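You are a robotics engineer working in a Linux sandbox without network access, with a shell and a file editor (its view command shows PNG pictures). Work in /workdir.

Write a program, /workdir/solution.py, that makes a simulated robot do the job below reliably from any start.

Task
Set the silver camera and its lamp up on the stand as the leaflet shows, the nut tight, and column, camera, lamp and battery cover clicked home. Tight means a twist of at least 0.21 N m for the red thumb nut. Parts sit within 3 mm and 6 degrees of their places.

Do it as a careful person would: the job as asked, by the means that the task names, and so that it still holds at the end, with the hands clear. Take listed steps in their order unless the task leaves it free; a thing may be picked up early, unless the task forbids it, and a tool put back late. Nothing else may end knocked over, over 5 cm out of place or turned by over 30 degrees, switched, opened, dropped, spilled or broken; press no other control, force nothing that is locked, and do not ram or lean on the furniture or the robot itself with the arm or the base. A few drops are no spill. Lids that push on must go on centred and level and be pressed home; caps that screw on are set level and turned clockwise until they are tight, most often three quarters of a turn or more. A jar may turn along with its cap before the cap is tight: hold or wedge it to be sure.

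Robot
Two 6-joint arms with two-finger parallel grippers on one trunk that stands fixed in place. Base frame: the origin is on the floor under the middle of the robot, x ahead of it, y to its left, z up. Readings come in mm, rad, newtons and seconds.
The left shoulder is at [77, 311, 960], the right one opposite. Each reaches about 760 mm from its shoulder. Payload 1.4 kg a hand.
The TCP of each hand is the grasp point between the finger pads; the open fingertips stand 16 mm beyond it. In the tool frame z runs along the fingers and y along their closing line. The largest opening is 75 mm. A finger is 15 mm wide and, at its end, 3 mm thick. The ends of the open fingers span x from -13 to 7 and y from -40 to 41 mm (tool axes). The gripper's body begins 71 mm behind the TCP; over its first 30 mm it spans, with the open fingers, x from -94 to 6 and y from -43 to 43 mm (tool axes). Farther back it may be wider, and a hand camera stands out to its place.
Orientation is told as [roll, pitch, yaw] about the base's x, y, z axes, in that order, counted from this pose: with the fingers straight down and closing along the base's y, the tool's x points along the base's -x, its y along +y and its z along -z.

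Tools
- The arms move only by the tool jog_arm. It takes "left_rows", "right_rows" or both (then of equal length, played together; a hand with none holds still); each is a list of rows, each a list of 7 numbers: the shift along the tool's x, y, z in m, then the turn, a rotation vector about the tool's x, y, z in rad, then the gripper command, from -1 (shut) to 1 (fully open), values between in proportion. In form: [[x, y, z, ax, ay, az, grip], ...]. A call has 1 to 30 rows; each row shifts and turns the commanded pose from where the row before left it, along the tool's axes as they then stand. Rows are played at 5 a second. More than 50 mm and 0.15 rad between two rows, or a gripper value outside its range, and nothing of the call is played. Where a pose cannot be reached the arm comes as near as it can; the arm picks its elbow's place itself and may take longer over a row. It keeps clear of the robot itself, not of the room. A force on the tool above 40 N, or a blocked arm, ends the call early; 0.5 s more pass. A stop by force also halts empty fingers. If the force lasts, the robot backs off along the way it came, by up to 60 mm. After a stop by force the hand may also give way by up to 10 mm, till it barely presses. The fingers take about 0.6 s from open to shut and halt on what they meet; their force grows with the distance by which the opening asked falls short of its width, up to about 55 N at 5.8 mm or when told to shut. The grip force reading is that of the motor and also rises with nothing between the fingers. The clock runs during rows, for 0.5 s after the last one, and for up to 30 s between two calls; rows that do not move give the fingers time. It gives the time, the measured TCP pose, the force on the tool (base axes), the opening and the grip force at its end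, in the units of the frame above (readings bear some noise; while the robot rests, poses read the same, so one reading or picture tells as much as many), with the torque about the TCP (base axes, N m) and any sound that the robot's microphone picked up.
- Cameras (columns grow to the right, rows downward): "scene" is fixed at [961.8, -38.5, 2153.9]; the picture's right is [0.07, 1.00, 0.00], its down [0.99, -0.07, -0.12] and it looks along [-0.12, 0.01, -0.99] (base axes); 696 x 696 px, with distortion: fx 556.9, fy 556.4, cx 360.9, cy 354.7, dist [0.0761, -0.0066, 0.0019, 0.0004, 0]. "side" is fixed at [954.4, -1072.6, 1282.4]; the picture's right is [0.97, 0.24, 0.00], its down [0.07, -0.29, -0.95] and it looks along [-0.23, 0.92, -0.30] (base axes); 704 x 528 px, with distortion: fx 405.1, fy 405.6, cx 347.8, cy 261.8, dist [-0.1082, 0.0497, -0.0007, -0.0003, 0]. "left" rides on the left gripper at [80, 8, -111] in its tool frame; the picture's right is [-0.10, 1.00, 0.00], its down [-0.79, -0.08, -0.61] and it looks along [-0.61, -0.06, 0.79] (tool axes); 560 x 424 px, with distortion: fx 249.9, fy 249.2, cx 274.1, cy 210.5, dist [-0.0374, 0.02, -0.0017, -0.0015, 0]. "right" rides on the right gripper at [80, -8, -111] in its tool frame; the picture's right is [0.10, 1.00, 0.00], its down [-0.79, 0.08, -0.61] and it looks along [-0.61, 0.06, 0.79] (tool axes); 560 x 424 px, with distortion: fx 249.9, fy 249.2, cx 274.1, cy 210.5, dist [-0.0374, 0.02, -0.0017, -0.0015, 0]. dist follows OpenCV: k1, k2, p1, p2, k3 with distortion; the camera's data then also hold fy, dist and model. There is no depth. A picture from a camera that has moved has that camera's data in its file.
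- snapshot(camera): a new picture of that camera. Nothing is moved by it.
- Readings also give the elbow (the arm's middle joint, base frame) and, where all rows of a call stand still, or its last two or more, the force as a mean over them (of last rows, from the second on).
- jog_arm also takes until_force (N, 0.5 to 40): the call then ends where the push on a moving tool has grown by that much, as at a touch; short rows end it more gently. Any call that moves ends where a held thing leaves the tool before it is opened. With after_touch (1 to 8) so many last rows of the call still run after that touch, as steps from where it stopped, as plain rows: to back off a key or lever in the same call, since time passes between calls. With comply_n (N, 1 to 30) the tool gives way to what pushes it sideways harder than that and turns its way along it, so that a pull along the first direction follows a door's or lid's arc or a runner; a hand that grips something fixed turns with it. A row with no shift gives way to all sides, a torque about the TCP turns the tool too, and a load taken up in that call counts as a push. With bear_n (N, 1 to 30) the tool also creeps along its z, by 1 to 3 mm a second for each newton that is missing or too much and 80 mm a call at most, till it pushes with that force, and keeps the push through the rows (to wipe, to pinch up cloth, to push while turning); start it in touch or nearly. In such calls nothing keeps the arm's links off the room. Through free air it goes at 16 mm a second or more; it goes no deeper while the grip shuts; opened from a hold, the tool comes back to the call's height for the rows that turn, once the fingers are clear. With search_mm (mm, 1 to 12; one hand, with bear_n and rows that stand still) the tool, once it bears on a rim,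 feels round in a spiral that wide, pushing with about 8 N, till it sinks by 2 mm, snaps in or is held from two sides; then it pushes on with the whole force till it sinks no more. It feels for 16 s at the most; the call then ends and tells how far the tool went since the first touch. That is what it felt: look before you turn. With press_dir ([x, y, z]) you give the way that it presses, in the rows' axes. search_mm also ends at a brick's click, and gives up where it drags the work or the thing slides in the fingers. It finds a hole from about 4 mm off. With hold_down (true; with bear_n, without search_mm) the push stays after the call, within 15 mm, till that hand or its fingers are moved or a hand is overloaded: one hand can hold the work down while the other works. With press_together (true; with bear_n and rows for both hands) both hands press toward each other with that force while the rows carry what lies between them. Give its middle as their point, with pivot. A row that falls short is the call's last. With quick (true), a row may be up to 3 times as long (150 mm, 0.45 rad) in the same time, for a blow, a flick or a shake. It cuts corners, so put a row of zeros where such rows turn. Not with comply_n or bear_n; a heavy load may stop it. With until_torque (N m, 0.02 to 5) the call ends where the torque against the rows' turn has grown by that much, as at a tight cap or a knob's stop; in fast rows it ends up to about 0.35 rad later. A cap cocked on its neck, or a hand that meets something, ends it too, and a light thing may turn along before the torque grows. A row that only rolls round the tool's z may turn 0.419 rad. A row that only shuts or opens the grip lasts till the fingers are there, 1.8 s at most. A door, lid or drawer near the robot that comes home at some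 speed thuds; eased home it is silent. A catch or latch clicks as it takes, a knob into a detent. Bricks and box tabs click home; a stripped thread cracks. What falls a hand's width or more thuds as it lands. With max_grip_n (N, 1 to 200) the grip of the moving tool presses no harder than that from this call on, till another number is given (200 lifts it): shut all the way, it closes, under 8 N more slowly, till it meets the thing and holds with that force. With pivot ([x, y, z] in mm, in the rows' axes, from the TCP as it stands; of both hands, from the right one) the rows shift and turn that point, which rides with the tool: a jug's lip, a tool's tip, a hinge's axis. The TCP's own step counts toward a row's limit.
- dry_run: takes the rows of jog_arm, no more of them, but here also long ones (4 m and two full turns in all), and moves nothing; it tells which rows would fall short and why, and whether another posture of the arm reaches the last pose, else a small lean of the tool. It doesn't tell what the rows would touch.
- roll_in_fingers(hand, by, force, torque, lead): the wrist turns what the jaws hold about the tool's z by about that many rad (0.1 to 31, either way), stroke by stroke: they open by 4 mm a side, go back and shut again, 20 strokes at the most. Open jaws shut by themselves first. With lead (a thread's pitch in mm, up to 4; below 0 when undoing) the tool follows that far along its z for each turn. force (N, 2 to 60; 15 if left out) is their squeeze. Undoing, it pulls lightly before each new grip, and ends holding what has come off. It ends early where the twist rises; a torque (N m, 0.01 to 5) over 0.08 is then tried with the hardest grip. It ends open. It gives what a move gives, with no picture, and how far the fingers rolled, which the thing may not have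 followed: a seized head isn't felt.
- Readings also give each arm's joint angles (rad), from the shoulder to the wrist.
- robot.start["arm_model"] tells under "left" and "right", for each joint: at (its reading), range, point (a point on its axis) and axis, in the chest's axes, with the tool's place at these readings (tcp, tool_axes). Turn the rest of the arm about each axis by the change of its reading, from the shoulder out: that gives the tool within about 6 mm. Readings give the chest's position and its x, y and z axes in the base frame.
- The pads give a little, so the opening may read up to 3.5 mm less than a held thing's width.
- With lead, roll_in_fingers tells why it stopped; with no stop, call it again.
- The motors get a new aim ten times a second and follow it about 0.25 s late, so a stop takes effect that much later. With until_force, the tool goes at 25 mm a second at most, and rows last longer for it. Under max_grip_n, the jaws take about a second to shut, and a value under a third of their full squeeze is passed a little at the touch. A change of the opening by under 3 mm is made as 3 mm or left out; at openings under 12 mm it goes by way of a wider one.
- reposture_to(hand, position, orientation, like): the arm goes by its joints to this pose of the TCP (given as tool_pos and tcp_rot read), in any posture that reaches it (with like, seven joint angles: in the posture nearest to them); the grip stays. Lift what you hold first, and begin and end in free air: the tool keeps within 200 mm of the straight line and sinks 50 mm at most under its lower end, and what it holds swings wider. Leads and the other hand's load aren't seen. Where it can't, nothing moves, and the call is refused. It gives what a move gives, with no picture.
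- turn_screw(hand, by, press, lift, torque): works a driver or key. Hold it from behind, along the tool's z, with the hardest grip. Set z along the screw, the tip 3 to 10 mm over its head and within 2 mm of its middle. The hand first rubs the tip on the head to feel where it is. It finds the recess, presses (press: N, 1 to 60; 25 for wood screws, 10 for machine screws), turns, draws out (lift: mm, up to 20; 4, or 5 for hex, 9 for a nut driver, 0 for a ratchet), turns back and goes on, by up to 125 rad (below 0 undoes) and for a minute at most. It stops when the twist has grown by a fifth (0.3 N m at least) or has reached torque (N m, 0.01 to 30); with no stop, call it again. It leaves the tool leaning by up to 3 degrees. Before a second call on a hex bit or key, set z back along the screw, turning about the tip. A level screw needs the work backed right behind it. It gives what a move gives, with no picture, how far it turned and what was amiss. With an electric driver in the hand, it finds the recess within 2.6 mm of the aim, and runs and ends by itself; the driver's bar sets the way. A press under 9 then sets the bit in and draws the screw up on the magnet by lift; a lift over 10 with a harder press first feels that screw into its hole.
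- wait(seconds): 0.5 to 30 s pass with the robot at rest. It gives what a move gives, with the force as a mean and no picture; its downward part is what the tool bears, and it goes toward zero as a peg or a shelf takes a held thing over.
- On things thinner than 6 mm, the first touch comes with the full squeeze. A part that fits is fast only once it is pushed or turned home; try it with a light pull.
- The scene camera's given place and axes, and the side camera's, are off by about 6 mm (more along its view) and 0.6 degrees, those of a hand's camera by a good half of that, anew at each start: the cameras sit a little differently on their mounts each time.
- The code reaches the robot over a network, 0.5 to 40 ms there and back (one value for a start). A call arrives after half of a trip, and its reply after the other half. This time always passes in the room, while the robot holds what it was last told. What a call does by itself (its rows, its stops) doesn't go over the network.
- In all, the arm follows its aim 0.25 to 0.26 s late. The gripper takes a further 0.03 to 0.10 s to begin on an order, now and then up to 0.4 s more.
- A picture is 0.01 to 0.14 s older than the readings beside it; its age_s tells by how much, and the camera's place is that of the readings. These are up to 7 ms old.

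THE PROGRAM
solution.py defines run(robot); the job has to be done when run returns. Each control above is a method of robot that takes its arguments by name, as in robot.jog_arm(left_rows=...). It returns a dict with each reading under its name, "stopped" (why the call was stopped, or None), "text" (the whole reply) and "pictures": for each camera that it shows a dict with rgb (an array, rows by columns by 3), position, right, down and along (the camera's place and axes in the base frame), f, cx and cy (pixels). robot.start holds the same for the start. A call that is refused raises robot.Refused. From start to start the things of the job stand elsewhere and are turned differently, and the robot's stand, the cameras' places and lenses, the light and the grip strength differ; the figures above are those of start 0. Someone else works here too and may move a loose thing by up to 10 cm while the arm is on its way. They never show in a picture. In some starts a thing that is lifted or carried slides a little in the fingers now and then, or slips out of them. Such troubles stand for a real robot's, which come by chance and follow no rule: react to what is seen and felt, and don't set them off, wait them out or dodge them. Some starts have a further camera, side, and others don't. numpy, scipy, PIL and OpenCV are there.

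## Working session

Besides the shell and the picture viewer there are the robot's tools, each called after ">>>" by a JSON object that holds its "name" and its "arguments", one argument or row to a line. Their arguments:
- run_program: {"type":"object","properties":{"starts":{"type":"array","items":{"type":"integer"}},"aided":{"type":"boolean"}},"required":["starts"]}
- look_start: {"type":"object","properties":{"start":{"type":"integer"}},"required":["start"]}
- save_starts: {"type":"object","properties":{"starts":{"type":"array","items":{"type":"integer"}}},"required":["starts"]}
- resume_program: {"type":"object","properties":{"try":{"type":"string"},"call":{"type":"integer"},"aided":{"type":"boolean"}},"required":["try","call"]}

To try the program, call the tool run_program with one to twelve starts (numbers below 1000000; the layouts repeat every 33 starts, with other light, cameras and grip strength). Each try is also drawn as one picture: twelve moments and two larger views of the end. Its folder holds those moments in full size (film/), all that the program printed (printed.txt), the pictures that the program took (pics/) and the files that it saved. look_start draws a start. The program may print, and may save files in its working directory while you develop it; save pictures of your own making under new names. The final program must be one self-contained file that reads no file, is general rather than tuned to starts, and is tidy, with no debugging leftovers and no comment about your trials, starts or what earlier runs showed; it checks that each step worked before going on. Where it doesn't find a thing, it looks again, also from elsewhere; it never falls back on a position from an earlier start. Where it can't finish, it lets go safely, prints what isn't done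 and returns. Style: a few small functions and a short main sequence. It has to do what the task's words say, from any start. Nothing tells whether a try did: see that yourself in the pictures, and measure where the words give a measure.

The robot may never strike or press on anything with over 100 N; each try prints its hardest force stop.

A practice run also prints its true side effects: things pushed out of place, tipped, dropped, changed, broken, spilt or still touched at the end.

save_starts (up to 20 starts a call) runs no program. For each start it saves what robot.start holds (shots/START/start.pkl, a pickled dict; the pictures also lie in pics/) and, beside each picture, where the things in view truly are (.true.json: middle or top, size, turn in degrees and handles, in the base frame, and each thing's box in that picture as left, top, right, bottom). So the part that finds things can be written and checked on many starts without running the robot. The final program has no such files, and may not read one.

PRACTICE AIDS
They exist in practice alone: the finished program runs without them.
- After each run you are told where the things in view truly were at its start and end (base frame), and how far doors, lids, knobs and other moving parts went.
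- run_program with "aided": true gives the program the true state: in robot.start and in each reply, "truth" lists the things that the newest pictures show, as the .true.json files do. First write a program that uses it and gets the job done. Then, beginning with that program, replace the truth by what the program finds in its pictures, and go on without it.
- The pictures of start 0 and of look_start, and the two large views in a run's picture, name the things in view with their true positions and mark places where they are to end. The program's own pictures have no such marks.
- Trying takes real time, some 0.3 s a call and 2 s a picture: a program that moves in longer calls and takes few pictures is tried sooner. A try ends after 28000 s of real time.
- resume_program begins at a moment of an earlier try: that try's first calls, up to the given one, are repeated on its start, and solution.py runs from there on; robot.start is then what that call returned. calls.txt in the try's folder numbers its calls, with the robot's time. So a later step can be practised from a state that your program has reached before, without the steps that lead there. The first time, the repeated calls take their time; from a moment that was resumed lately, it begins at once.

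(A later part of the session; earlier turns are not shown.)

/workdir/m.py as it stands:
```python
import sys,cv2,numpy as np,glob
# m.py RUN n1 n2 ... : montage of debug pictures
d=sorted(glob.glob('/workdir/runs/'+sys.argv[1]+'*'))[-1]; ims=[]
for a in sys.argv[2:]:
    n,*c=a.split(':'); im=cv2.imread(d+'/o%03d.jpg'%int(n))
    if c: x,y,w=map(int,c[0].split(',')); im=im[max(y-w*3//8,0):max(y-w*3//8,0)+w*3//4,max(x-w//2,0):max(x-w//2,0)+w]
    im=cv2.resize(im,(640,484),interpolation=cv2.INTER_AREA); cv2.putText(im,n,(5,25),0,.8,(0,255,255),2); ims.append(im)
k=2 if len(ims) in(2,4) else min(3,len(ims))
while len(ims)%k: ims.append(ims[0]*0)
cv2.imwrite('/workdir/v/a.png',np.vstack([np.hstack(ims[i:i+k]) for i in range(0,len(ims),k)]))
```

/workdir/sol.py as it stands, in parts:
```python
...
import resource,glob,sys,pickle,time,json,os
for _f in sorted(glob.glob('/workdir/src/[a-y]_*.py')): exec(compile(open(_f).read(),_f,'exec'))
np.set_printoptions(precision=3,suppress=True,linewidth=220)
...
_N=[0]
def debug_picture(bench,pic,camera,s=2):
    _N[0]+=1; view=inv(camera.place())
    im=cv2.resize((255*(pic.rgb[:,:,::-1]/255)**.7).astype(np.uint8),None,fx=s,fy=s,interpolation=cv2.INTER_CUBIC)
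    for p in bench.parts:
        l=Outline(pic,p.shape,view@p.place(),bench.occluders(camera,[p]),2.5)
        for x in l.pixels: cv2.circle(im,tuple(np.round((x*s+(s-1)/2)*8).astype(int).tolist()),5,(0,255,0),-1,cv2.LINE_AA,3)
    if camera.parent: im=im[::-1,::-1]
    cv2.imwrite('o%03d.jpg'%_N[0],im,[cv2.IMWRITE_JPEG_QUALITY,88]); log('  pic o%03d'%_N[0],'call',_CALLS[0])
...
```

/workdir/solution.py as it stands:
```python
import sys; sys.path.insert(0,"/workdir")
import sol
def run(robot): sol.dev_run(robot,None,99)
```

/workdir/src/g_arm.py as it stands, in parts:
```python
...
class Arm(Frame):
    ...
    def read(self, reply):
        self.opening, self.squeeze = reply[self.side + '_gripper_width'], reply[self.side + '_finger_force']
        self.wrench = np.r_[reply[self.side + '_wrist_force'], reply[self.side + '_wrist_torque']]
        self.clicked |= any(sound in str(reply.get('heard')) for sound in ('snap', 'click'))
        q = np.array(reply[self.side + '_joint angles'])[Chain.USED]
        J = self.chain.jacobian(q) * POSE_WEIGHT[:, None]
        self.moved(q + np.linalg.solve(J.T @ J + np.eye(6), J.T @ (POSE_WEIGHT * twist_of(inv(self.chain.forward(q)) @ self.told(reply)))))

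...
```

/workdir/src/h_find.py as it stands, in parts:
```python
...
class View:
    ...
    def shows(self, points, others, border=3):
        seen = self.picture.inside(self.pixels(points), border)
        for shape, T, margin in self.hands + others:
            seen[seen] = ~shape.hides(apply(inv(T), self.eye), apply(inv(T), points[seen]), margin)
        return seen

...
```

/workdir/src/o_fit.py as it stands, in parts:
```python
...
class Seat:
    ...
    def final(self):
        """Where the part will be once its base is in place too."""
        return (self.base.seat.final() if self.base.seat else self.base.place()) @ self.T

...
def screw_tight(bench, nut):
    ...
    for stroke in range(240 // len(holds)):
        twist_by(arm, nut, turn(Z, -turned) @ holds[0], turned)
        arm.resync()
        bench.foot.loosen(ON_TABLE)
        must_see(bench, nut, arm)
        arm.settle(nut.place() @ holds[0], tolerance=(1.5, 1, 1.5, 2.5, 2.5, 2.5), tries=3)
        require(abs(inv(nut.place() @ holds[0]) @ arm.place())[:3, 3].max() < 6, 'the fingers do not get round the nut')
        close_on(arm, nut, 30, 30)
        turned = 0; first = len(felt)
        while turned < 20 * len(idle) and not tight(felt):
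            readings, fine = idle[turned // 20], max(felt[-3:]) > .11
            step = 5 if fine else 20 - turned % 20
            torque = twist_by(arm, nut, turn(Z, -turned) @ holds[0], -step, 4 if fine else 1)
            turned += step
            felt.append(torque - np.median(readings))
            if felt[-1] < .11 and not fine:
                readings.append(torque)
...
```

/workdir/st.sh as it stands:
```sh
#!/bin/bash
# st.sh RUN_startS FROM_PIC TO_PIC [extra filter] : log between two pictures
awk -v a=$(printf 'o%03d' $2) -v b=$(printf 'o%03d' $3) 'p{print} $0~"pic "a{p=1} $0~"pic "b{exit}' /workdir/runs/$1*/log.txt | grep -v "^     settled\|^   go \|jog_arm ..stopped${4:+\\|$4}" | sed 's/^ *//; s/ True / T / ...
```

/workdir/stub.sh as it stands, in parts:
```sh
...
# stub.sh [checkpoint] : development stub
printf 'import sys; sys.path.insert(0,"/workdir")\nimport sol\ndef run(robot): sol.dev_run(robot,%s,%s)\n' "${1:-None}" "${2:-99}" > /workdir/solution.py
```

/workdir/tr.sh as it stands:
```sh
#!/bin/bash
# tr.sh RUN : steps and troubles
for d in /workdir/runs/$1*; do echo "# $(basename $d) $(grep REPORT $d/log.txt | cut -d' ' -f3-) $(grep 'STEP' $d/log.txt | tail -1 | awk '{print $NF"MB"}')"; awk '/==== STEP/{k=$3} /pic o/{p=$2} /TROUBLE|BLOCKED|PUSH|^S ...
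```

>>> {"name": "run_program", "arguments": {
  "starts": [33,45,51,53,2,20]
}}

```text
start 33: the program ran to its end; ended at 1804 s after 1098 calls; force stops 0; side effects: none; picture: runs/051_start33/film.png
truly, at the start (base frame, mm): photo stand foot middle [577.0, 52.0, 782.0], turned -91.0 degrees; camera bracket middle [431.0, 65.0, 782.0], turned -122.0 degrees; green battery middle [392.0, -198.0, 785.0], turned -26.0 degrees; green battery middle [556.0, -68.0, 785.0], turned 138.0 degrees; amber filter middle [467.0, -158.0, 807.0], turned -93.0 degrees; white diffuser middle [467.0, -248.0, 816.0], turned -93.0 degrees; square column middle [549.0, -147.0, 831.0], turned -93.0 degrees; red thumb nut middle [418.0, 255.0, 768.0], turned 34.0 degrees; silver camera middle [581.0, 198.0, 782.0], turned 173.0 degrees; black photo lamp middle [492.0, 290.0, 795.0], turned -90.0 degrees; blue battery cover middle [486.0, 208.0, 766.0], turned 82.0 degrees; blue washing bowl middle [590.0, -430.0, 801.0], turned 0.0 degrees; camera parts holder middle [502.0, -205.0, 771.0], turned -93.0 degrees; photo stand leaflet middle [655.0, 529.0, 893.0], turned -47.0 degrees
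truly, at the end (base frame, mm): photo stand foot middle [577.0, 52.0, 782.0], turned -91.0 degrees; camera bracket middle [577.0, 52.0, 891.0], turned -89.0 degrees; green battery middle [578.0, -22.0, 944.0], turned 46.0 degrees; green battery middle [578.0, 7.0, 944.0], turned 123.0 degrees; amber filter middle [557.0, -8.0, 938.0], turned -90.0 degrees; white diffuser middle [549.0, -8.0, 946.0], turned -89.0 degrees; square column middle [577.0, 52.0, 837.0], turned -91.0 degrees; red thumb nut middle [577.0, 52.0, 900.0], turned -38.0 degrees; silver camera middle [569.0, 120.0, 921.0], turned -89.0 degrees; black photo lamp middle [568.0, -8.0, 926.0], turned -89.0 degrees; blue battery cover middle [577.0, -8.0, 968.0], turned -89.0 degrees; camera parts holder middle [502.0, -205.0, 771.0], turned -92.0 degrees; blue washing bowl middle [590.0, -430.0, 801.0], turned 0.0 degrees; bracket rest middle [430.0, 48.0, 767.0], turned -99.0 degrees
Trouble: no way to press on the cover.

start 45: the program ran to its end; ended at 2266 s after 1224 calls; force stops 0; side effects: none; picture: runs/051_start45/film.png
truly, at the start (base frame, mm): photo stand foot middle [513.0, 71.0, 782.0], turned -86.0 degrees; camera bracket middle [376.0, 99.0, 782.0], turned -80.0 degrees; green battery middle [436.0, -293.0, 785.0], turned 77.0 degrees; green battery middle [530.0, -271.0, 785.0], turned -105.0 degrees; amber filter middle [477.0, -126.0, 807.0], turned -82.0 degrees; white diffuser middle [493.0, -215.0, 816.0], turned -82.0 degrees; square column middle [556.0, -99.0, 831.0], turned -82.0 degrees; red thumb nut middle [500.0, 250.0, 768.0], turned -98.0 degrees; silver camera middle [568.0, 233.0, 782.0], turned 75.0 degrees; black photo lamp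 middle [428.0, 260.0, 784.0], turned 2.0 degrees; blue battery cover middle [359.0, 359.0, 766.0], turned 90.0 degrees; blue washing bowl middle [540.0, -430.0, 801.0], turned 0.0 degrees; photo stand leaflet middle [605.0, 528.0, 893.0], turned -48.0 degrees; camera parts holder middle [520.0, -165.0, 771.0], turned -82.0 degrees
truly, at the end (base frame, mm): photo stand foot middle [513.0, 71.0, 782.0], turned -86.0 degrees; camera bracket middle [513.0, 71.0, 891.0], turned -84.0 degrees; green battery middle [517.0, 26.0, 944.0], turned -148.0 degrees; green battery middle [520.0, -4.0, 944.0], turned 51.0 degrees; amber filter middle [498.0, 9.0, 938.0], turned -84.0 degrees; white diffuser middle [490.0, 8.0, 946.0], turned -84.0 degrees; square column middle [513.0, 71.0, 837.0], turned -86.0 degrees; red thumb nut middle [513.0, 71.0, 900.0], turned -168.0 degrees; silver camera middle [499.0, 138.0, 921.0], turned -86.0 degrees; black photo lamp middle [510.0, 10.0, 926.0], turned -84.0 degrees; blue battery cover middle [519.0, 11.0, 968.0], turned 95.0 degrees; bracket rest middle [376.0, 99.0, 767.0], turned -80.0 degrees; blue washing bowl middle [540.0, -430.0, 801.0], turned 0.0 degrees; camera parts holder middle [519.0, -165.0, 771.0], turned -82.0 degrees; photo stand leaflet middle [605.0, 528.0, 893.0], turned -48.0 degrees
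Trouble: the fingers missed the camera.
Trouble: the fingers missed the camera.

start 51: the program ran to its end; ended at 1804 s after 1112 calls; force stops 0; side effects: none; picture: runs/051_start51/film.png
truly, at the start (base frame, mm): photo stand foot middle [540.0, 31.0, 782.0], turned -93.0 degrees; camera bracket middle [381.0, 63.0, 778.0], turned -124.0 degrees; green battery middle [416.0, -297.0, 785.0], turned 76.0 degrees; green battery middle [329.0, -119.0, 767.0], turned -107.0 degrees; amber filter middle [405.0, -130.0, 807.0], turned -90.0 degrees; white diffuser middle [408.0, -220.0, 816.0], turned -90.0 degrees; square column middle [486.0, -115.0, 831.0], turned -90.0 degrees; red thumb nut middle [338.0, 296.0, 768.0], turned -168.0 degrees; silver camera middle [545.0, 225.0, 782.0], turned 136.0 degrees; black photo lamp middle [380.0, 223.0, 784.0], turned -6.0 degrees; blue battery cover middle [351.0, 393.0, 766.0], turned -81.0 degrees; bracket rest middle [397.0, 36.0, 767.0], turned -100.0 degrees; camera parts holder middle [441.0, -175.0, 771.0], turned -90.0 degrees; photo stand leaflet middle [605.0, 528.0, 893.0], turned -48.0 degrees
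truly, at the end (base frame, mm): photo stand foot middle [539.0, 31.0, 782.0], turned -93.0 degrees; camera bracket middle [539.0, 31.0, 891.0], turned -92.0 degrees; green battery middle [537.0, -44.0, 944.0], turned 87.0 degrees; green battery middle [538.0, -14.0, 944.0], turned 143.0 degrees; amber filter middle [517.0, -28.0, 938.0], turned -92.0 degrees; white diffuser middle [510.0, -28.0, 946.0], turned -92.0 degrees; square column middle [539.0, 31.0, 837.0], turned -94.0 degrees; red thumb nut middle [539.0, 31.0, 900.0], turned 153.0 degrees; silver camera middle [534.0, 100.0, 921.0], turned -92.0 degrees; black photo lamp middle [528.0, -28.0, 926.0], turned -92.0 degrees; blue battery cover middle [537.0, -29.0, 968.0], turned 88.0 degrees; camera parts holder middle [441.0, -175.0, 771.0], turned -90.0 degrees; blue washing bowl middle [540.0, -430.0, 801.0], turned 0.0 degrees; photo stand leaflet middle [605.0, 528.0, 893.0], turned -48.0 degrees; bracket rest middle [397.0, 36.0, 767.0], turned -100.0 degrees
Trouble: no way to press on the cover.

start 53: the program ran to its end; ended at 1924 s after 1110 calls; force stops 0; side effects: none; picture: runs/051_start53/film.png
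truly, at the start (base frame, mm): photo stand foot middle [541.0, -84.0, 782.0], turned -90.0 degrees; camera bracket middle [429.0, -98.0, 782.0], turned -85.0 degrees; green battery middle [504.0, -441.0, 785.0], turned 43.0 degrees; green battery middle [584.0, -198.0, 785.0], turned 98.0 degrees; amber filter middle [432.0, -274.0, 807.0], turned -86.0 degrees; white diffuser middle [441.0, -364.0, 816.0], turned -86.0 degrees; square column middle [512.0, -254.0, 831.0], turned -86.0 degrees; red thumb nut middle [405.0, 36.0, 768.0], turned 7.0 degrees; silver camera middle [624.0, 85.0, 782.0], turned 84.0 degrees; black photo lamp middle [451.0, 116.0, 795.0], turned -81.0 degrees; blue battery cover middle [550.0, 73.0, 766.0], turned -114.0 degrees; camera parts holder middle [471.0, -317.0, 771.0], turned -86.0 degrees; bracket rest middle [429.0, -98.0, 767.0], turned -85.0 degrees; photo stand leaflet middle [655.0, 378.0, 893.0], turned -48.0 degrees
truly, at the end (base frame, mm): photo stand foot middle [540.0, -84.0, 782.0], turned -90.0 degrees; camera bracket middle [540.0, -85.0, 891.0], turned -90.0 degrees; green battery middle [541.0, -130.0, 944.0], turned 57.0 degrees; green battery middle [540.0, -160.0, 944.0], turned 179.0 degrees; amber filter middle [520.0, -144.0, 938.0], turned -91.0 degrees; white diffuser middle [513.0, -144.0, 946.0], turned -90.0 degrees; square column middle [540.0, -84.0, 837.0], turned -90.0 degrees; red thumb nut middle [540.0, -84.0, 900.0], turned 49.0 degrees; silver camera middle [533.0, -17.0, 921.0], turned -90.0 degrees; black photo lamp middle [531.0, -145.0, 926.0], turned -90.0 degrees; blue battery cover middle [540.0, -145.0, 968.0], turned 90.0 degrees; camera parts holder middle [471.0, -317.0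, 771.0], turned -86.0 degrees; bracket rest middle [430.0, -98.0, 767.0], turned -86.0 degrees; photo stand leaflet middle [655.0, 378.0, 893.0], turned -48.0 degrees
Trouble: the lamp is not seen where it was.
Trouble: it found no way there; nothing moved.
Trouble: no way to bring the camera to its place.

start 2: the program ran to its end; ended at 1933 s after 1182 calls; force stops 0; side effects: none; picture: runs/051_start2/film.png
truly, at the start (base frame, mm): photo stand foot middle [582.0, -101.0, 782.0], turned -96.0 degrees; camera bracket middle [465.0, -43.0, 779.0], turned 90.0 degrees; green battery middle [407.0, -302.0, 785.0], turned 118.0 degrees; green battery middle [631.0, -340.0, 785.0], turned -120.0 degrees; amber filter middle [473.0, -309.0, 807.0], turned -93.0 degrees; white diffuser middle [472.0, -399.0, 816.0], turned -93.0 degrees; square column middle [555.0, -298.0, 831.0], turned -93.0 degrees; red thumb nut middle [407.0, 147.0, 768.0], turned 25.0 degrees; silver camera middle [579.0, 78.0, 782.0], turned -68.0 degrees; black photo lamp middle [494.0, 125.0, 795.0], turned -90.0 degrees; blue battery cover middle [469.0, 45.0, 767.0], turned 30.0 degrees; photo stand leaflet middle [655.0, 378.0, 893.0], turned -48.0 degrees; camera parts holder middle [507.0, -356.0, 771.0], turned -93.0 degrees; blue washing bowl middle [590.0, -580.0, 801.0], turned 0.0 degrees
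truly, at the end (base frame, mm): photo stand foot middle [579.0, -103.0, 782.0], turned -94.0 degrees; camera bracket middle [579.0, -103.0, 891.0], turned -95.0 degrees; green battery middle [575.0, -148.0, 944.0], turned -107.0 degrees; green battery middle [572.0, -177.0, 944.0], turned -38.0 degrees; amber filter middle [554.0, -161.0, 938.0], turned -96.0 degrees; white diffuser middle [547.0, -161.0, 946.0], turned -95.0 degrees; square column middle [579.0, -103.0, 837.0], turned -95.0 degrees; red thumb nut middle [579.0, -103.0, 900.0], turned -32.0 degrees; silver camera middle [578.0, -35.0, 921.0], turned -95.0 degrees; black photo lamp middle [565.0, -162.0, 926.0], turned -95.0 degrees; blue battery cover middle [574.0, -163.0, 968.0], turned 87.0 degrees; camera parts holder middle [507.0, -356.0, 771.0], turned -93.0 degrees; bracket rest middle [434.0, -115.0, 767.0], turned -85.0 degrees; photo stand leaflet middle [655.0, 378.0, 893.0], turned -48.0 degrees
Trouble: no way to press on the cover.

start 20: the program ran to its end; ended at 1969 s after 1144 calls; force stops 0; side effects: none; picture: runs/051_start20/film.png
truly, at the start (base frame, mm): photo stand foot middle [541.0, -84.0, 782.0], turned -90.0 degrees; camera bracket middle [429.0, -98.0, 782.0], turned -85.0 degrees; green battery middle [504.0, -441.0, 785.0], turned 43.0 degrees; green battery middle [584.0, -198.0, 785.0], turned 98.0 degrees; amber filter middle [432.0, -274.0, 807.0], turned -86.0 degrees; white diffuser middle [441.0, -364.0, 816.0], turned -86.0 degrees; square column middle [512.0, -254.0, 831.0], turned -86.0 degrees; red thumb nut middle [405.0, 36.0, 768.0], turned 7.0 degrees; silver camera middle [624.0, 85.0, 782.0], turned 84.0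 degrees; black photo lamp middle [451.0, 116.0, 795.0], turned -81.0 degrees; blue battery cover middle [550.0, 73.0, 766.0], turned -114.0 degrees; photo stand leaflet middle [655.0, 378.0, 893.0], turned -48.0 degrees; camera parts holder middle [471.0, -317.0, 771.0], turned -86.0 degrees; blue washing bowl middle [590.0, -580.0, 801.0], turned 0.0 degrees
truly, at the end (base frame, mm): photo stand foot middle [541.0, -84.0, 782.0], turned -90.0 degrees; camera bracket middle [541.0, -84.0, 891.0], turned -88.0 degrees; green battery middle [543.0, -159.0, 944.0], turned 105.0 degrees; green battery middle [542.0, -129.0, 944.0], turned -10.0 degrees; amber filter middle [523.0, -145.0, 938.0], turned -88.0 degrees; white diffuser middle [515.0, -145.0, 946.0], turned -88.0 degrees; square column middle [541.0, -84.0, 837.0], turned -90.0 degrees; red thumb nut middle [541.0, -84.0, 900.0], turned -40.0 degrees; silver camera middle [531.0, -16.0, 921.0], turned -90.0 degrees; black photo lamp middle [534.0, -144.0, 926.0], turned -88.0 degrees; blue battery cover middle [543.0, -144.0, 968.0], turned -88.0 degrees; camera parts holder middle [471.0, -317.0, 771.0], turned -86.0 degrees; bracket rest middle [429.0, -98.0, 767.0], turned -85.0 degrees; photo stand leaflet middle [655.0, 378.0, 893.0], turned -48.0 degrees
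Trouble: the nut is not seen where it was.
Trouble: the battery is not seen where it was.
Trouble: the battery is not seen where it was.
Trouble: no way to bring the camera to its place.
```

```bash
cd /workdir && N=12 ./tr.sh 051 | cut -c1-110; grep -c "heard: snap" runs/051*/log.txt; grep "heard" runs/051*/log.txt | grep -v snap; cat > build.py <<'E'
"""build.py [dev]: join the modules into solution.py, without the development logging."""
import ast,glob,sys,re
text='\n\n'.join(open(f).read().strip('\n')+'\n' for f in sorted(glob.glob('/workdir/src/[a-y]_*.py')))
def is_log(n):
    if isinstance(n,ast.Expr) and isinstance(n.value,ast.Call) and getattr(n.value.func,'id','') in('log','debug_picture'): return True
    return isinstance(n,ast.If) and not n.orelse and all(map(is_log,n.body))
drop=set()
for n in ast.walk(ast.parse(text)):
    if isinstance(n,ast.stmt) and is_log(n): drop|=set(range(n.lineno,n.end_lineno+1))
text='\n'.join(l for i,l in enumerate(text.split('\n'),1) if i not in drop).replace('; first = len(felt)','')
text=open('/workdir/src/header.txt').read()+text
names={n.id for n in ast.walk(ast.parse(text)) if isinstance(n,ast.Name)}
assert not names&{'log','sc','debug_picture','_CALLS','VERBOSE','open'},names&{'log','sc','debug_picture','_CALLS','VERBOSE','open'}
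open('/workdir/final.py','w').write(text)
if 'keep' not in sys.argv: open('/workdir/solution.py','w').write(text)
print(len(text.split('\n')),'lines')
E
cat > src/header.txt <<'E'
"""Set up the photo stand as its leaflet shows.

Every part is found by fitting a model of its edges to the pictures, and one Kalman filter keeps the poses of parts,
hands and cameras together. Each part is picked up (changing hands where the reach asks for it), lined up over its
seat while the other hand's camera watches, pushed home and looked at again. The main sequence is run(), at the end.
"""
E
python build.py keep && python -m pyflakes final.py 2>&1 | head
```

```text
# 051_start2 off [-1. -1.] bracket(2,14) calls 54 pics 12 617MB
  s0 o014 STOP stopped in row 5 (right hand): the held thing left the tool; the commanded pose is no
  s7 o107 STOP stopped in row 5 (right hand): the held thing left the tool; the commanded pose is no
  s7 o115 STOP stopped in row 12 (right hand): the arm was blocked; the commanded pose is now the me
  s7 o117 STOP stopped in row 13 (right hand): the arm was blocked; the commanded pose is now the me
  s7 o119 STOP stopped in row 12 (right hand): the arm was blocked; the commanded pose is now the me
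  s7 o119 STOP None ["right hand out of reach, approached as far as the arm can: row 1 (row 1: the a
  s7 o119 STOP None ['right hand out of reach, approached as far as the arm can: row 3 (row 3: joint
  s7 o121 no way to press on the cover call 826
  s7 o129 STOP stopped in row 11 (left hand): the arm was blocked; the commanded pose is now the mea
  s10 o178 END call 1182 21:39:00
# 051_start20 off [10. -3.] battery(16,1) calls 67 pics 17 647MB
  s0 o025 STOP stopped in row 5 (right hand): the held thing left the tool; the commanded pose is no
  s2 o045 BLOCKED [-14.0 -6.1 -6.6 2.3 -4.4 -0.4] [1.1 -0.6 9.5]
  s2 o047 nut is not seen where it was call 226
  s5 o098 battery is not seen where it was call 694
  s6 o113 battery is not seen where it was call 763
  s10 o156 PUSH camera [np.float64(-1.5), np.float64(-1.1), np.float64(-1.0), np.float64(2.3), np.flo
  s10 o158 no way to bring the camera to its place call 1034
  s10 o180 END call 1144 21:37:51
# 051_start33 off [-8. -9.] calls 44 pics 10 553MB
  s3 o063 STOP stopped in row 3 (left hand): the held thing left the tool; the commanded pose is now
  s7 o113 STOP stopped in row 12 (right hand): the arm was blocked; the commanded pose is now the me
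  s7 o119 STOP stopped in row 12 (right hand): the arm was blocked; the commanded pose is now the me
  s7 o121 no way to press on the cover call 851
  s10 o168 END call 1098 21:37:00
# 051_start45 off [ -2. -17.] nut(8,1) battery2(5,1) diffuser(5,1) calls 48 pics 9 653MB
  s0 o011 STOP stopped in row 5 (right hand): the held thing left the tool; the commanded pose is no
  s3 o088 STOP stopped in row 3 (left hand): the held thing left the tool; the commanded pose is now
  s3 o089 STOP stopped in row 4 (left hand): the held thing left the tool; the commanded pose is now
  s7 o150 STOP None ["left hand out of reach, approached as far as the arm can: row 23 (row 23: the 
  s10 o190 fingers missed the camera call 1124
  s10 o198 fingers missed the camera call 1164
  s10 o210 END call 1224 21:41:00
# 051_start51 off [-1. -5.] bracket(0,6) calls 43 pics 8 575MB
  s1 o020 STOP stopped in row 5 (left hand): the held thing left the tool; the commanded pose is now
  s3 o063 STOP stopped in row 3 (left hand): the held thing left the tool; the commanded pose is now
  s7 o103 STOP stopped in row 5 (right hand): the held thing left the tool; the commanded pose is no
  s7 o111 STOP stopped in row 13 (right hand): the arm was blocked; the commanded pose is now the me
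  s7 o113 STOP stopped in row 12 (right hand): the arm was blocked; the commanded pose is now the me
  s7 o117 STOP stopped in row 12 (right hand): the arm was blocked; the commanded pose is now the me
  s7 o119 no way to press on the cover call 862
  s10 o167 END call 1112 21:36:57
# 051_start53 off [ 2. -4.] battery(10,0) calls 43 pics 9 560MB
  s4 o085 lamp is not seen where it was call 631
  s7 o125 it found no way there; nothing moved call 827
  s10 o153 PUSH camera [np.float64(-1.6), np.float64(-1.1), np.float64(-1.0), np.float64(-0.1), np.fl
  s10 o155 no way to bring the camera to its place call 987
  s10 o180 END call 1109 21:37:55
runs/051_start2/log.txt:4
runs/051_start20/log.txt:4
runs/051_start33/log.txt:4
runs/051_start45/log.txt:4
runs/051_start51/log.txt:4
runs/051_start53/log.txt:4
2345 lines
python3.13: No module named pyflakes
```

```bash
cd /workdir && grep -h "ROUTE cover" runs/051*/log.txt | cut -c1-150;  ./st.sh 051_start51 108 127 "group\|fit \|pic o" | head -64
```

```text
ROUTE cover 2.14 left 26.0 [0.0 0.0 11.3] [0.3 0.0 -1.0] right 58.0 [-0.0 -4.0 11.3] [-0.0 -1.0 0.0]
ROUTE cover 0.96 left 58.0 [-0.0 -4.0 11.3] [-0.0 -1.0 0.0]
ROUTE cover 1.43 right 58.0 [0.0 0.0 11.3] [0.0 0.7 -0.7]
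ROUTE cover 2.15 left 26.0 [0.0 -0.0 11.3] [-0.1 0.0 -1.0] right 58.0 [0.0 4.0 11.3] [0.0 -1.0 0.0]
ROUTE cover 0.95 left 58.0 [0.0 -4.0 11.3] [0.0 -1.0 0.0]
ROUTE cover 1.29 left 58.0 [0.0 0.0 11.3] [-0.0 -0.7 -0.7]
ROUTE cover 2.22 left 26.0 [0.0 -0.0 9.3] [0.1 -0.0 -1.0] right 58.0 [0.0 4.0 9.3] [0.0 -1.0 0.0]
ROUTE cover 0.96 right 58.0 [0.0 -4.0 11.3] [0.0 -1.0 0.0]
ROUTE cover 2.43 left 26.0 [0.0 -0.0 11.3] [0.4 -0.0 -0.9] right 58.0 [0.0 0.0 11.3] [0.0 1.0 0.0]
ROUTE cover 0.71 right 58.0 [0.1 -1.5 10.7] [-0.0 1.0 0.1]
lined 11.0 [-0.2 -0.1 10.8 -0.6 0 0.2] [0.4 0.9 0.8]
lower [-0.1 0.1 6.0 0.2 0.1 0.1] [-2.3 -3.6 1.8]
lower [-0.4 0.1 4.4 0.1 0.2 -0.1] [-0.5 -2.4 2.5]
lower [0.6 0.4 3.9 -0.3 -0.4 -0.1] [0.7 -0.9 3.1]
lower [-0.1 -0.2 4.1 -0.5 -0.5 -0.1] [0.3 1.0 2.7]
slide [-0.1 -0.2 4.1 -0.5 -0.5 -0.1] [0.3 1.0 2.7]
press 18 [-0.9 -0.8 1.2] [0.1 1.3 3.9 -0.8 -0.3 0]
press 23 [0.3 1.8 0.7] [-1.4 0 4.1 -1.1 -0.4 -0.1]
lined 11.0 [-0.1 -0.2 10.9 0 -0.7 -0.1] [0.7 0.7 0.8]
lower [-0.1 -0.1 6.8 0.2 0 -0.1] [-0.4 -0.6 1.8]
lower [-0.8 1.0 4.0 0 -0.2 0] [0.7 0 2.1]
lower [-0.9 0.7 3.1 -0.1 -0.1 -0.1] [-1.5 -3.8 2.4]
lower [0.5 -0.4 1.2 -0.3 -0.2 0] [-2.2 -2.8 1.3]
slide [0.5 -0.4 1.2 -0.3 -0.2 0] [-2.2 -2.8 1.3]
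press 18 [0.3 1.0 0.2] [0.7 -0.3 3.5 -1.0 -0.5 0.3]
press 23 [1.1 1.8 2.4] [0.9 0.1 3.7 -1.3 -0.4 0.3]
STOP stopped in row 13 (right hand): the arm was blocked; the commanded pose is now the measured one []
lined 11.0 [0.1 -0.8 11.1 -1.4 0 -0.6] [0.6 0.6 0.8]
lower [-0.5 -0.3 2.6 0 -0.3 -0.5] [0.8 1.4 0.4]
lower [0.3 -0.2 2.7 0 -0.3 -0.4] [1.5 1.6 -0.2]
lower [0.5 -0.1 2.7 0 -0.3 -0.3] [0.5 1.2 1.0]
lower [0.8 -0.6 2.7 -0.7 -0.9 -0.2] [-1.1 -0.4 4.5]
slide [0.8 -0.6 2.7 -0.7 -0.9 -0.2] [-1.1 -0.4 4.5]
press 18 [-1.6 -1.4 2.9] [0.5 -0.7 0.3 -0.8 -0.1 -0.1]
press 23 [-0.5 -1.9 4.0] [2.9 1.2 0.2 -0.8 0.1 -0.1]
STOP stopped in row 12 (right hand): the arm was blocked; the commanded pose is now the measured one []
lined 11.0 [-2.3 1.1 7.0 -0.9 0.8 -1.4] [1.0 0.8 1.2]
lined 11.0 [-0.2 0.2 8.5 -0.4 0.6 -0.9] [1.0 0.8 1.2]
lower [2.2 0.3 2.5 0.2 -0.2 -0.6] [1.4 2.2 0.2]
lower [2.0 0.2 2.3 0.2 -0.3 -0.6] [1.2 2.7 1.0]
lower [2.5 0.2 2.2 0.3 -0.2 -0.4] [1.1 2.3 -0.1]
lower [2.6 -0.1 0.3 -0.5 -0.2 -0.3] [-2.3 -1.4 5.6]
slide [2.6 -0.1 0.3 -0.5 -0.2 -0.3] [-2.3 -1.4 5.6]
press 18 [-3.5 -2.8 2.9] [3.0 0.2 -0.1 -0.7 0.1 -0.4]
press 23 [-3.8 -2.1 3.9] [3.6 -0.2 -0.1 -1.1 0.2 -1.2]
STOP stopped in row 12 (right hand): the arm was blocked; the commanded pose is now the measured one []
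seated cover [True, True] [0.4 0.4 -0.1 -0.1 0 -0.5]
TROUBLE no way to press on the cover call 862
ROUTE cover 0.96 right 58.0 [0 -4.0 11.3] [0 -1.0 0]
at grip 26 [0.6 -0.3 0.2 0 0.1 0.3] [-0.1 -0.1 0.3]
gripped cover 57.2 53.6 [0.2 -0.3 0.2]
watch 177 seen 0.75 across 0.85 [-128.4 188.6 -21.5]
lined 28 [0.6 -0.3 28.1 0.6 -0.4 0.1] [0.8 1.9 1.0]
lined 19.57436808416668 [-0.9 -0.3 18.7 -0.1 -0.1 -0.2] [0.9 1.9 1.2]
```

```bash
cd /workdir && for d in runs/051* runs/044*; do echo "# $d"; awk '/==== STEP 7/{p=1} /==== STEP 8/{p=0} p' $d/log.txt | grep "ROUTE\|press\|snap\|blocked;\|  slide" | grep -v "^STOP\|TROUBLE" | awk '/ROUTE/{printf "\n R %s %s %s %s %s:", $(NF-7),$(NF-6),$(NF-2),$(NF-1),$NF} /slide/{s=$2" "$3" "$4} /press/{printf " %s%s",(s?"\n    @"s" ":""),$2; s=""} /snap/{printf " %sSNAP",(s?"\n    @"s" ":""); s=""} /blocked/{printf " blk"} END{print ""}' | tr -d '\n' | sed 's/  */ /g; s/ R /\nR /g'; echo; done | grep -v '^$' | cut -c1-220
```

```text
# runs/051_start2
R right 58.0 [-0.0 -1.0 0.0]: @[-0.5 0.7 3.8 18 23 @[0.1 -0.4 3.7 18 23 blk @[0.2 -1.6 3.7 18 blk @[1.6 -1.8 1.4 18 blk
R left 58.0 [-0.0 -1.0 0.0]: @[1.2 0.7 4.5 18 blk @[-1.1 -2.0 3.2 SNAP 18
# runs/051_start20
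R right 58.0 [0.0 0.7 -0.7]: @[-0.9 0.4 1.1 SNAP 18
# runs/051_start33
R right 58.0 [0.0 -1.0 0.0]: @[1.0 0.0 4.3 18 23 @[-0.2 -0.8 4.5 18 23 blk @[-1.8 -2.3 1.6 18 blk
R left 58.0 [0.0 -1.0 0.0]: @[-0.8 0.4 1.4 SNAP 18
# runs/051_start45
R left 58.0 [-0.0 -0.7 -0.7]: @[-0.9 0.0 0.9 SNAP 18
# runs/051_start51
R right 58.0 [0.0 -1.0 0.0]: @[-0.1 -0.2 4.1 18 23 @[0.5 -0.4 1.2 18 23 blk @[0.8 -0.6 2.7 18 23 blk @[2.6 -0.1 0.3 18 23 blk
R right 58.0 [0.0 -1.0 0.0]: @[-0.1 0.7 0.7 SNAP 18
# runs/051_start53
R right 58.0 [0.0 1.0 0.0]:
R right 58.0 [-0.0 1.0 0.1]: @[-0.6 -0.5 1.3 SNAP 18
# runs/044_start33
# runs/044_start45
# runs/044_start48
R right 58.0 [0.0 1.0 0.0]:
R right 58.0 [0.0 0.4 -0.9]:
R right 58.0 [-0.0 -0.4 -0.9]: @[-2.5 -0.6 1.3 SNAP 18
# runs/044_start51
# runs/044_start53
# runs/044_start57
R right 26.0 [0.7 -0.0 -0.7]:
R right 26.0 [0.7 0.0 -0.7]:
R right 26.0 [0.7 -0.0 -0.7]: @[-0.1 -0.2 0.7 SNAP 18
```

```bash
cd /workdir && ./st.sh 051_start51 105 119 "group\|fit [bfdn]\|fit c[ao][lm]\|lower\|press\|STOP" | cut -c1-70 | head -50 | paste - - | column -t -s$'\t' | cut -c1-150; rm -f v/a.png; python m.py 051_start51 110 111 112 113
```

```text
bash: column: command not found
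```

View /workdir/v/a.png

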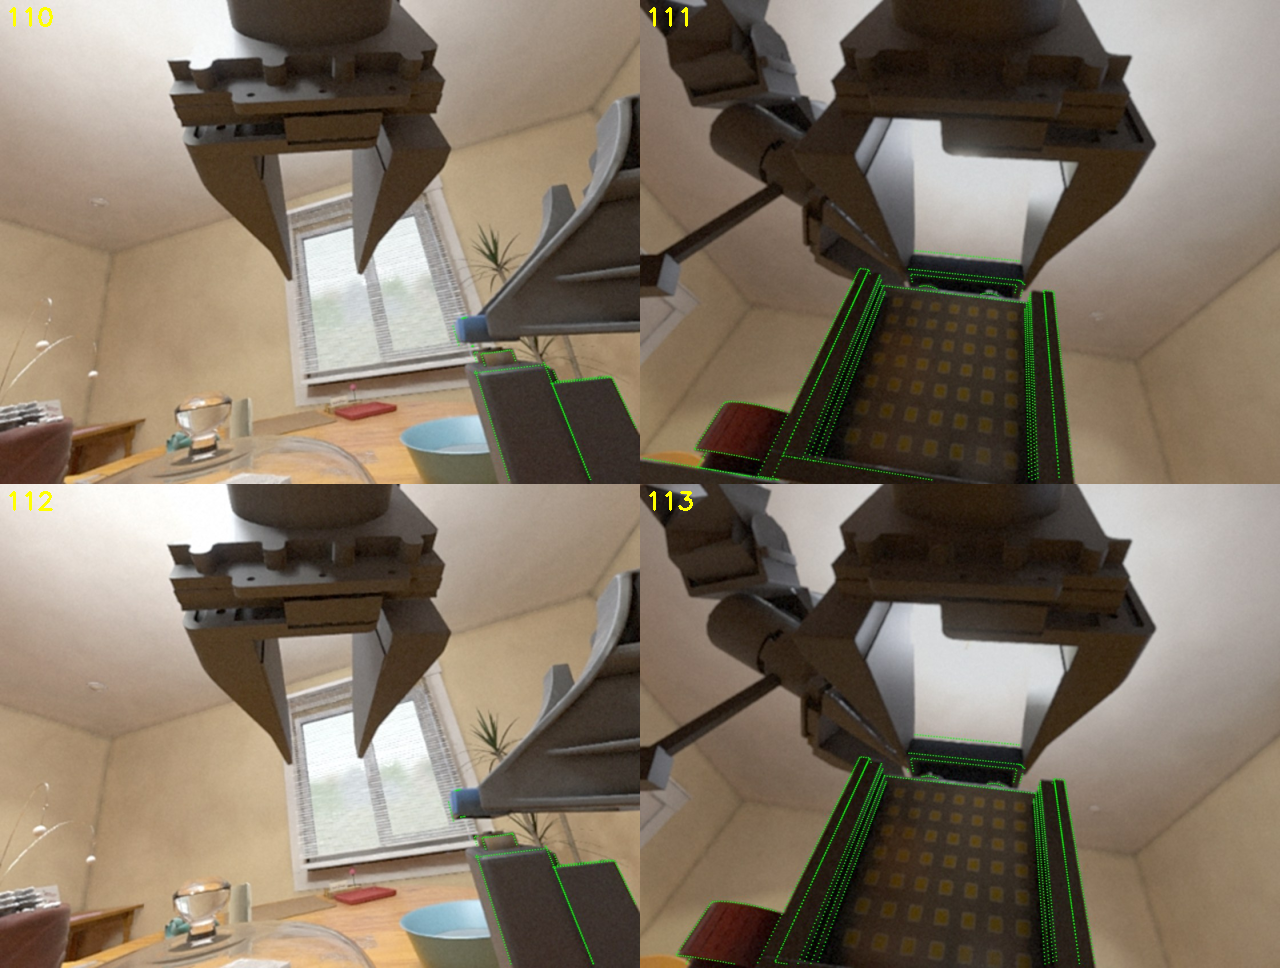

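```bash
cd /workdir && ./st.sh 051_start51 103 114 "group\|fit [bfdn]\|fit c[ao][lm]\|lower\|press\|STOP" | cut -c1-70 | head -40 | paste - - ; rm -f v/a.png; python m.py 051_start51 110:860,620,300 111:570,490,300
```

```text
at grip 18 [-0.4 0.6 0.3 -0.2 0.1 -0.4] [-0.3 -0.6 0.2]	gripped cover 57.2 53.1 [-0.6 0.4 -0.3]
fit cover T q 0.47 n 234 s 2.4 [0.4 0 0.3 6.2 -0.9 1.0]	pic o104 call 754
fit lamp T q 0.50 n 458 s 0.8 [-0.7 -0.1 -0.3 0 0.1 0.1]	fit cover F q 0.57 n 230 s 1.7 [-0.1 -2.4 1.2 -0.6 0.1 -0.4]
pic o105 call 761	watch 181 seen 0.75 across 0.99 [35.5 190.1 -5.0]
fit lamp T q 0.50 n 187 s 1.8 [-1.3 0.4 0.4 0.1 0 0]	fit cover T q 0.49 n 12 s 1.0 [0 1.5 -0.5 0.2 -0.1 -0.3]
pic o106 call 764	fit lamp T q 0.50 n 461 s 0.4 [0 0 0 0 0 0]
fit cover F q 0.47 n 247 s 1.3 [0 -0.5 -0.3 -1.9 0.1 -0.3]	pic o107 call 765
lined 28 [-0.5 0 27.5 0.2 0 0] [0.6 0.7 0.7]	lined 19.274721983550364 [-0.5 -0.7 20.1 0.4 -0.5 -0.3] [0.8 0.8 1.0]
fit lamp T q 0.49 n 184 s 1.7 [-0.7 -0.2 0.1 0 0 0]	fit cover F q 0.36 n 14 s 0.3 [0 0.1 -0.3 0 0 0]
pic o108 call 774	fit lamp T q 0.44 n 490 s 0.7 [0 -0.2 -0.5 0 0 -0.1]
fit cover F q 0.39 n 131 s 1.6 [-0.1 -0.9 -0.6 1.7 -0.3 -0.8]	pic o109 call 775
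lined 11.0 [-0.2 -0.1 10.8 -0.6 0 0.2] [0.4 0.9 0.8]	slide [-0.1 -0.2 4.1 -0.5 -0.5 -0.1] [0.3 1.0 2.7]
fit lamp T q 0.51 n 179 s 1.4 [-0.3 0.1 0.5 0.1 0 0]	fit cover T q 0.58 n 12 s 0.3 [0 0.3 -0.2 0.2 0 0]
pic o110 call 787	fit lamp T q 0.44 n 497 s 0.6 [-0.4 -0.2 -0.1 0 0.1 0]
fit cover F q 0.32 n 135 s 1.9 [0 -1.0 -0.7 -1.1 -0.6 -1.1]	pic o111 call 788
lined 11.0 [-0.1 -0.2 10.9 0 -0.7 -0.1] [0.7 0.7 0.8]	slide [0.5 -0.4 1.2 -0.3 -0.2 0] [-2.2 -2.8 1.3]
fit lamp T q 0.49 n 176 s 0.6 [-0.1 0 0.1 0 0 0]	fit cover T q 0.53 n 13 s 0.7 [0.1 -0.4 0.8 -0.5 -0.1 0]
pic o112 call 803	fit lamp T q 0.46 n 499 s 1.1 [-0.6 -0.3 -0.4 0 0 0]
fit cover F q 0.46 n 139 s 2.2 [0.1 -1.1 -0.7 0.6 -0.8 -1.4]	pic o113 call 804
lined 11.0 [0.1 -0.8 11.1 -1.4 0 -0.6] [0.6 0.6 0.8]	slide [0.8 -0.6 2.7 -0.7 -0.9 -0.2] [-1.1 -0.4 4.5]
```

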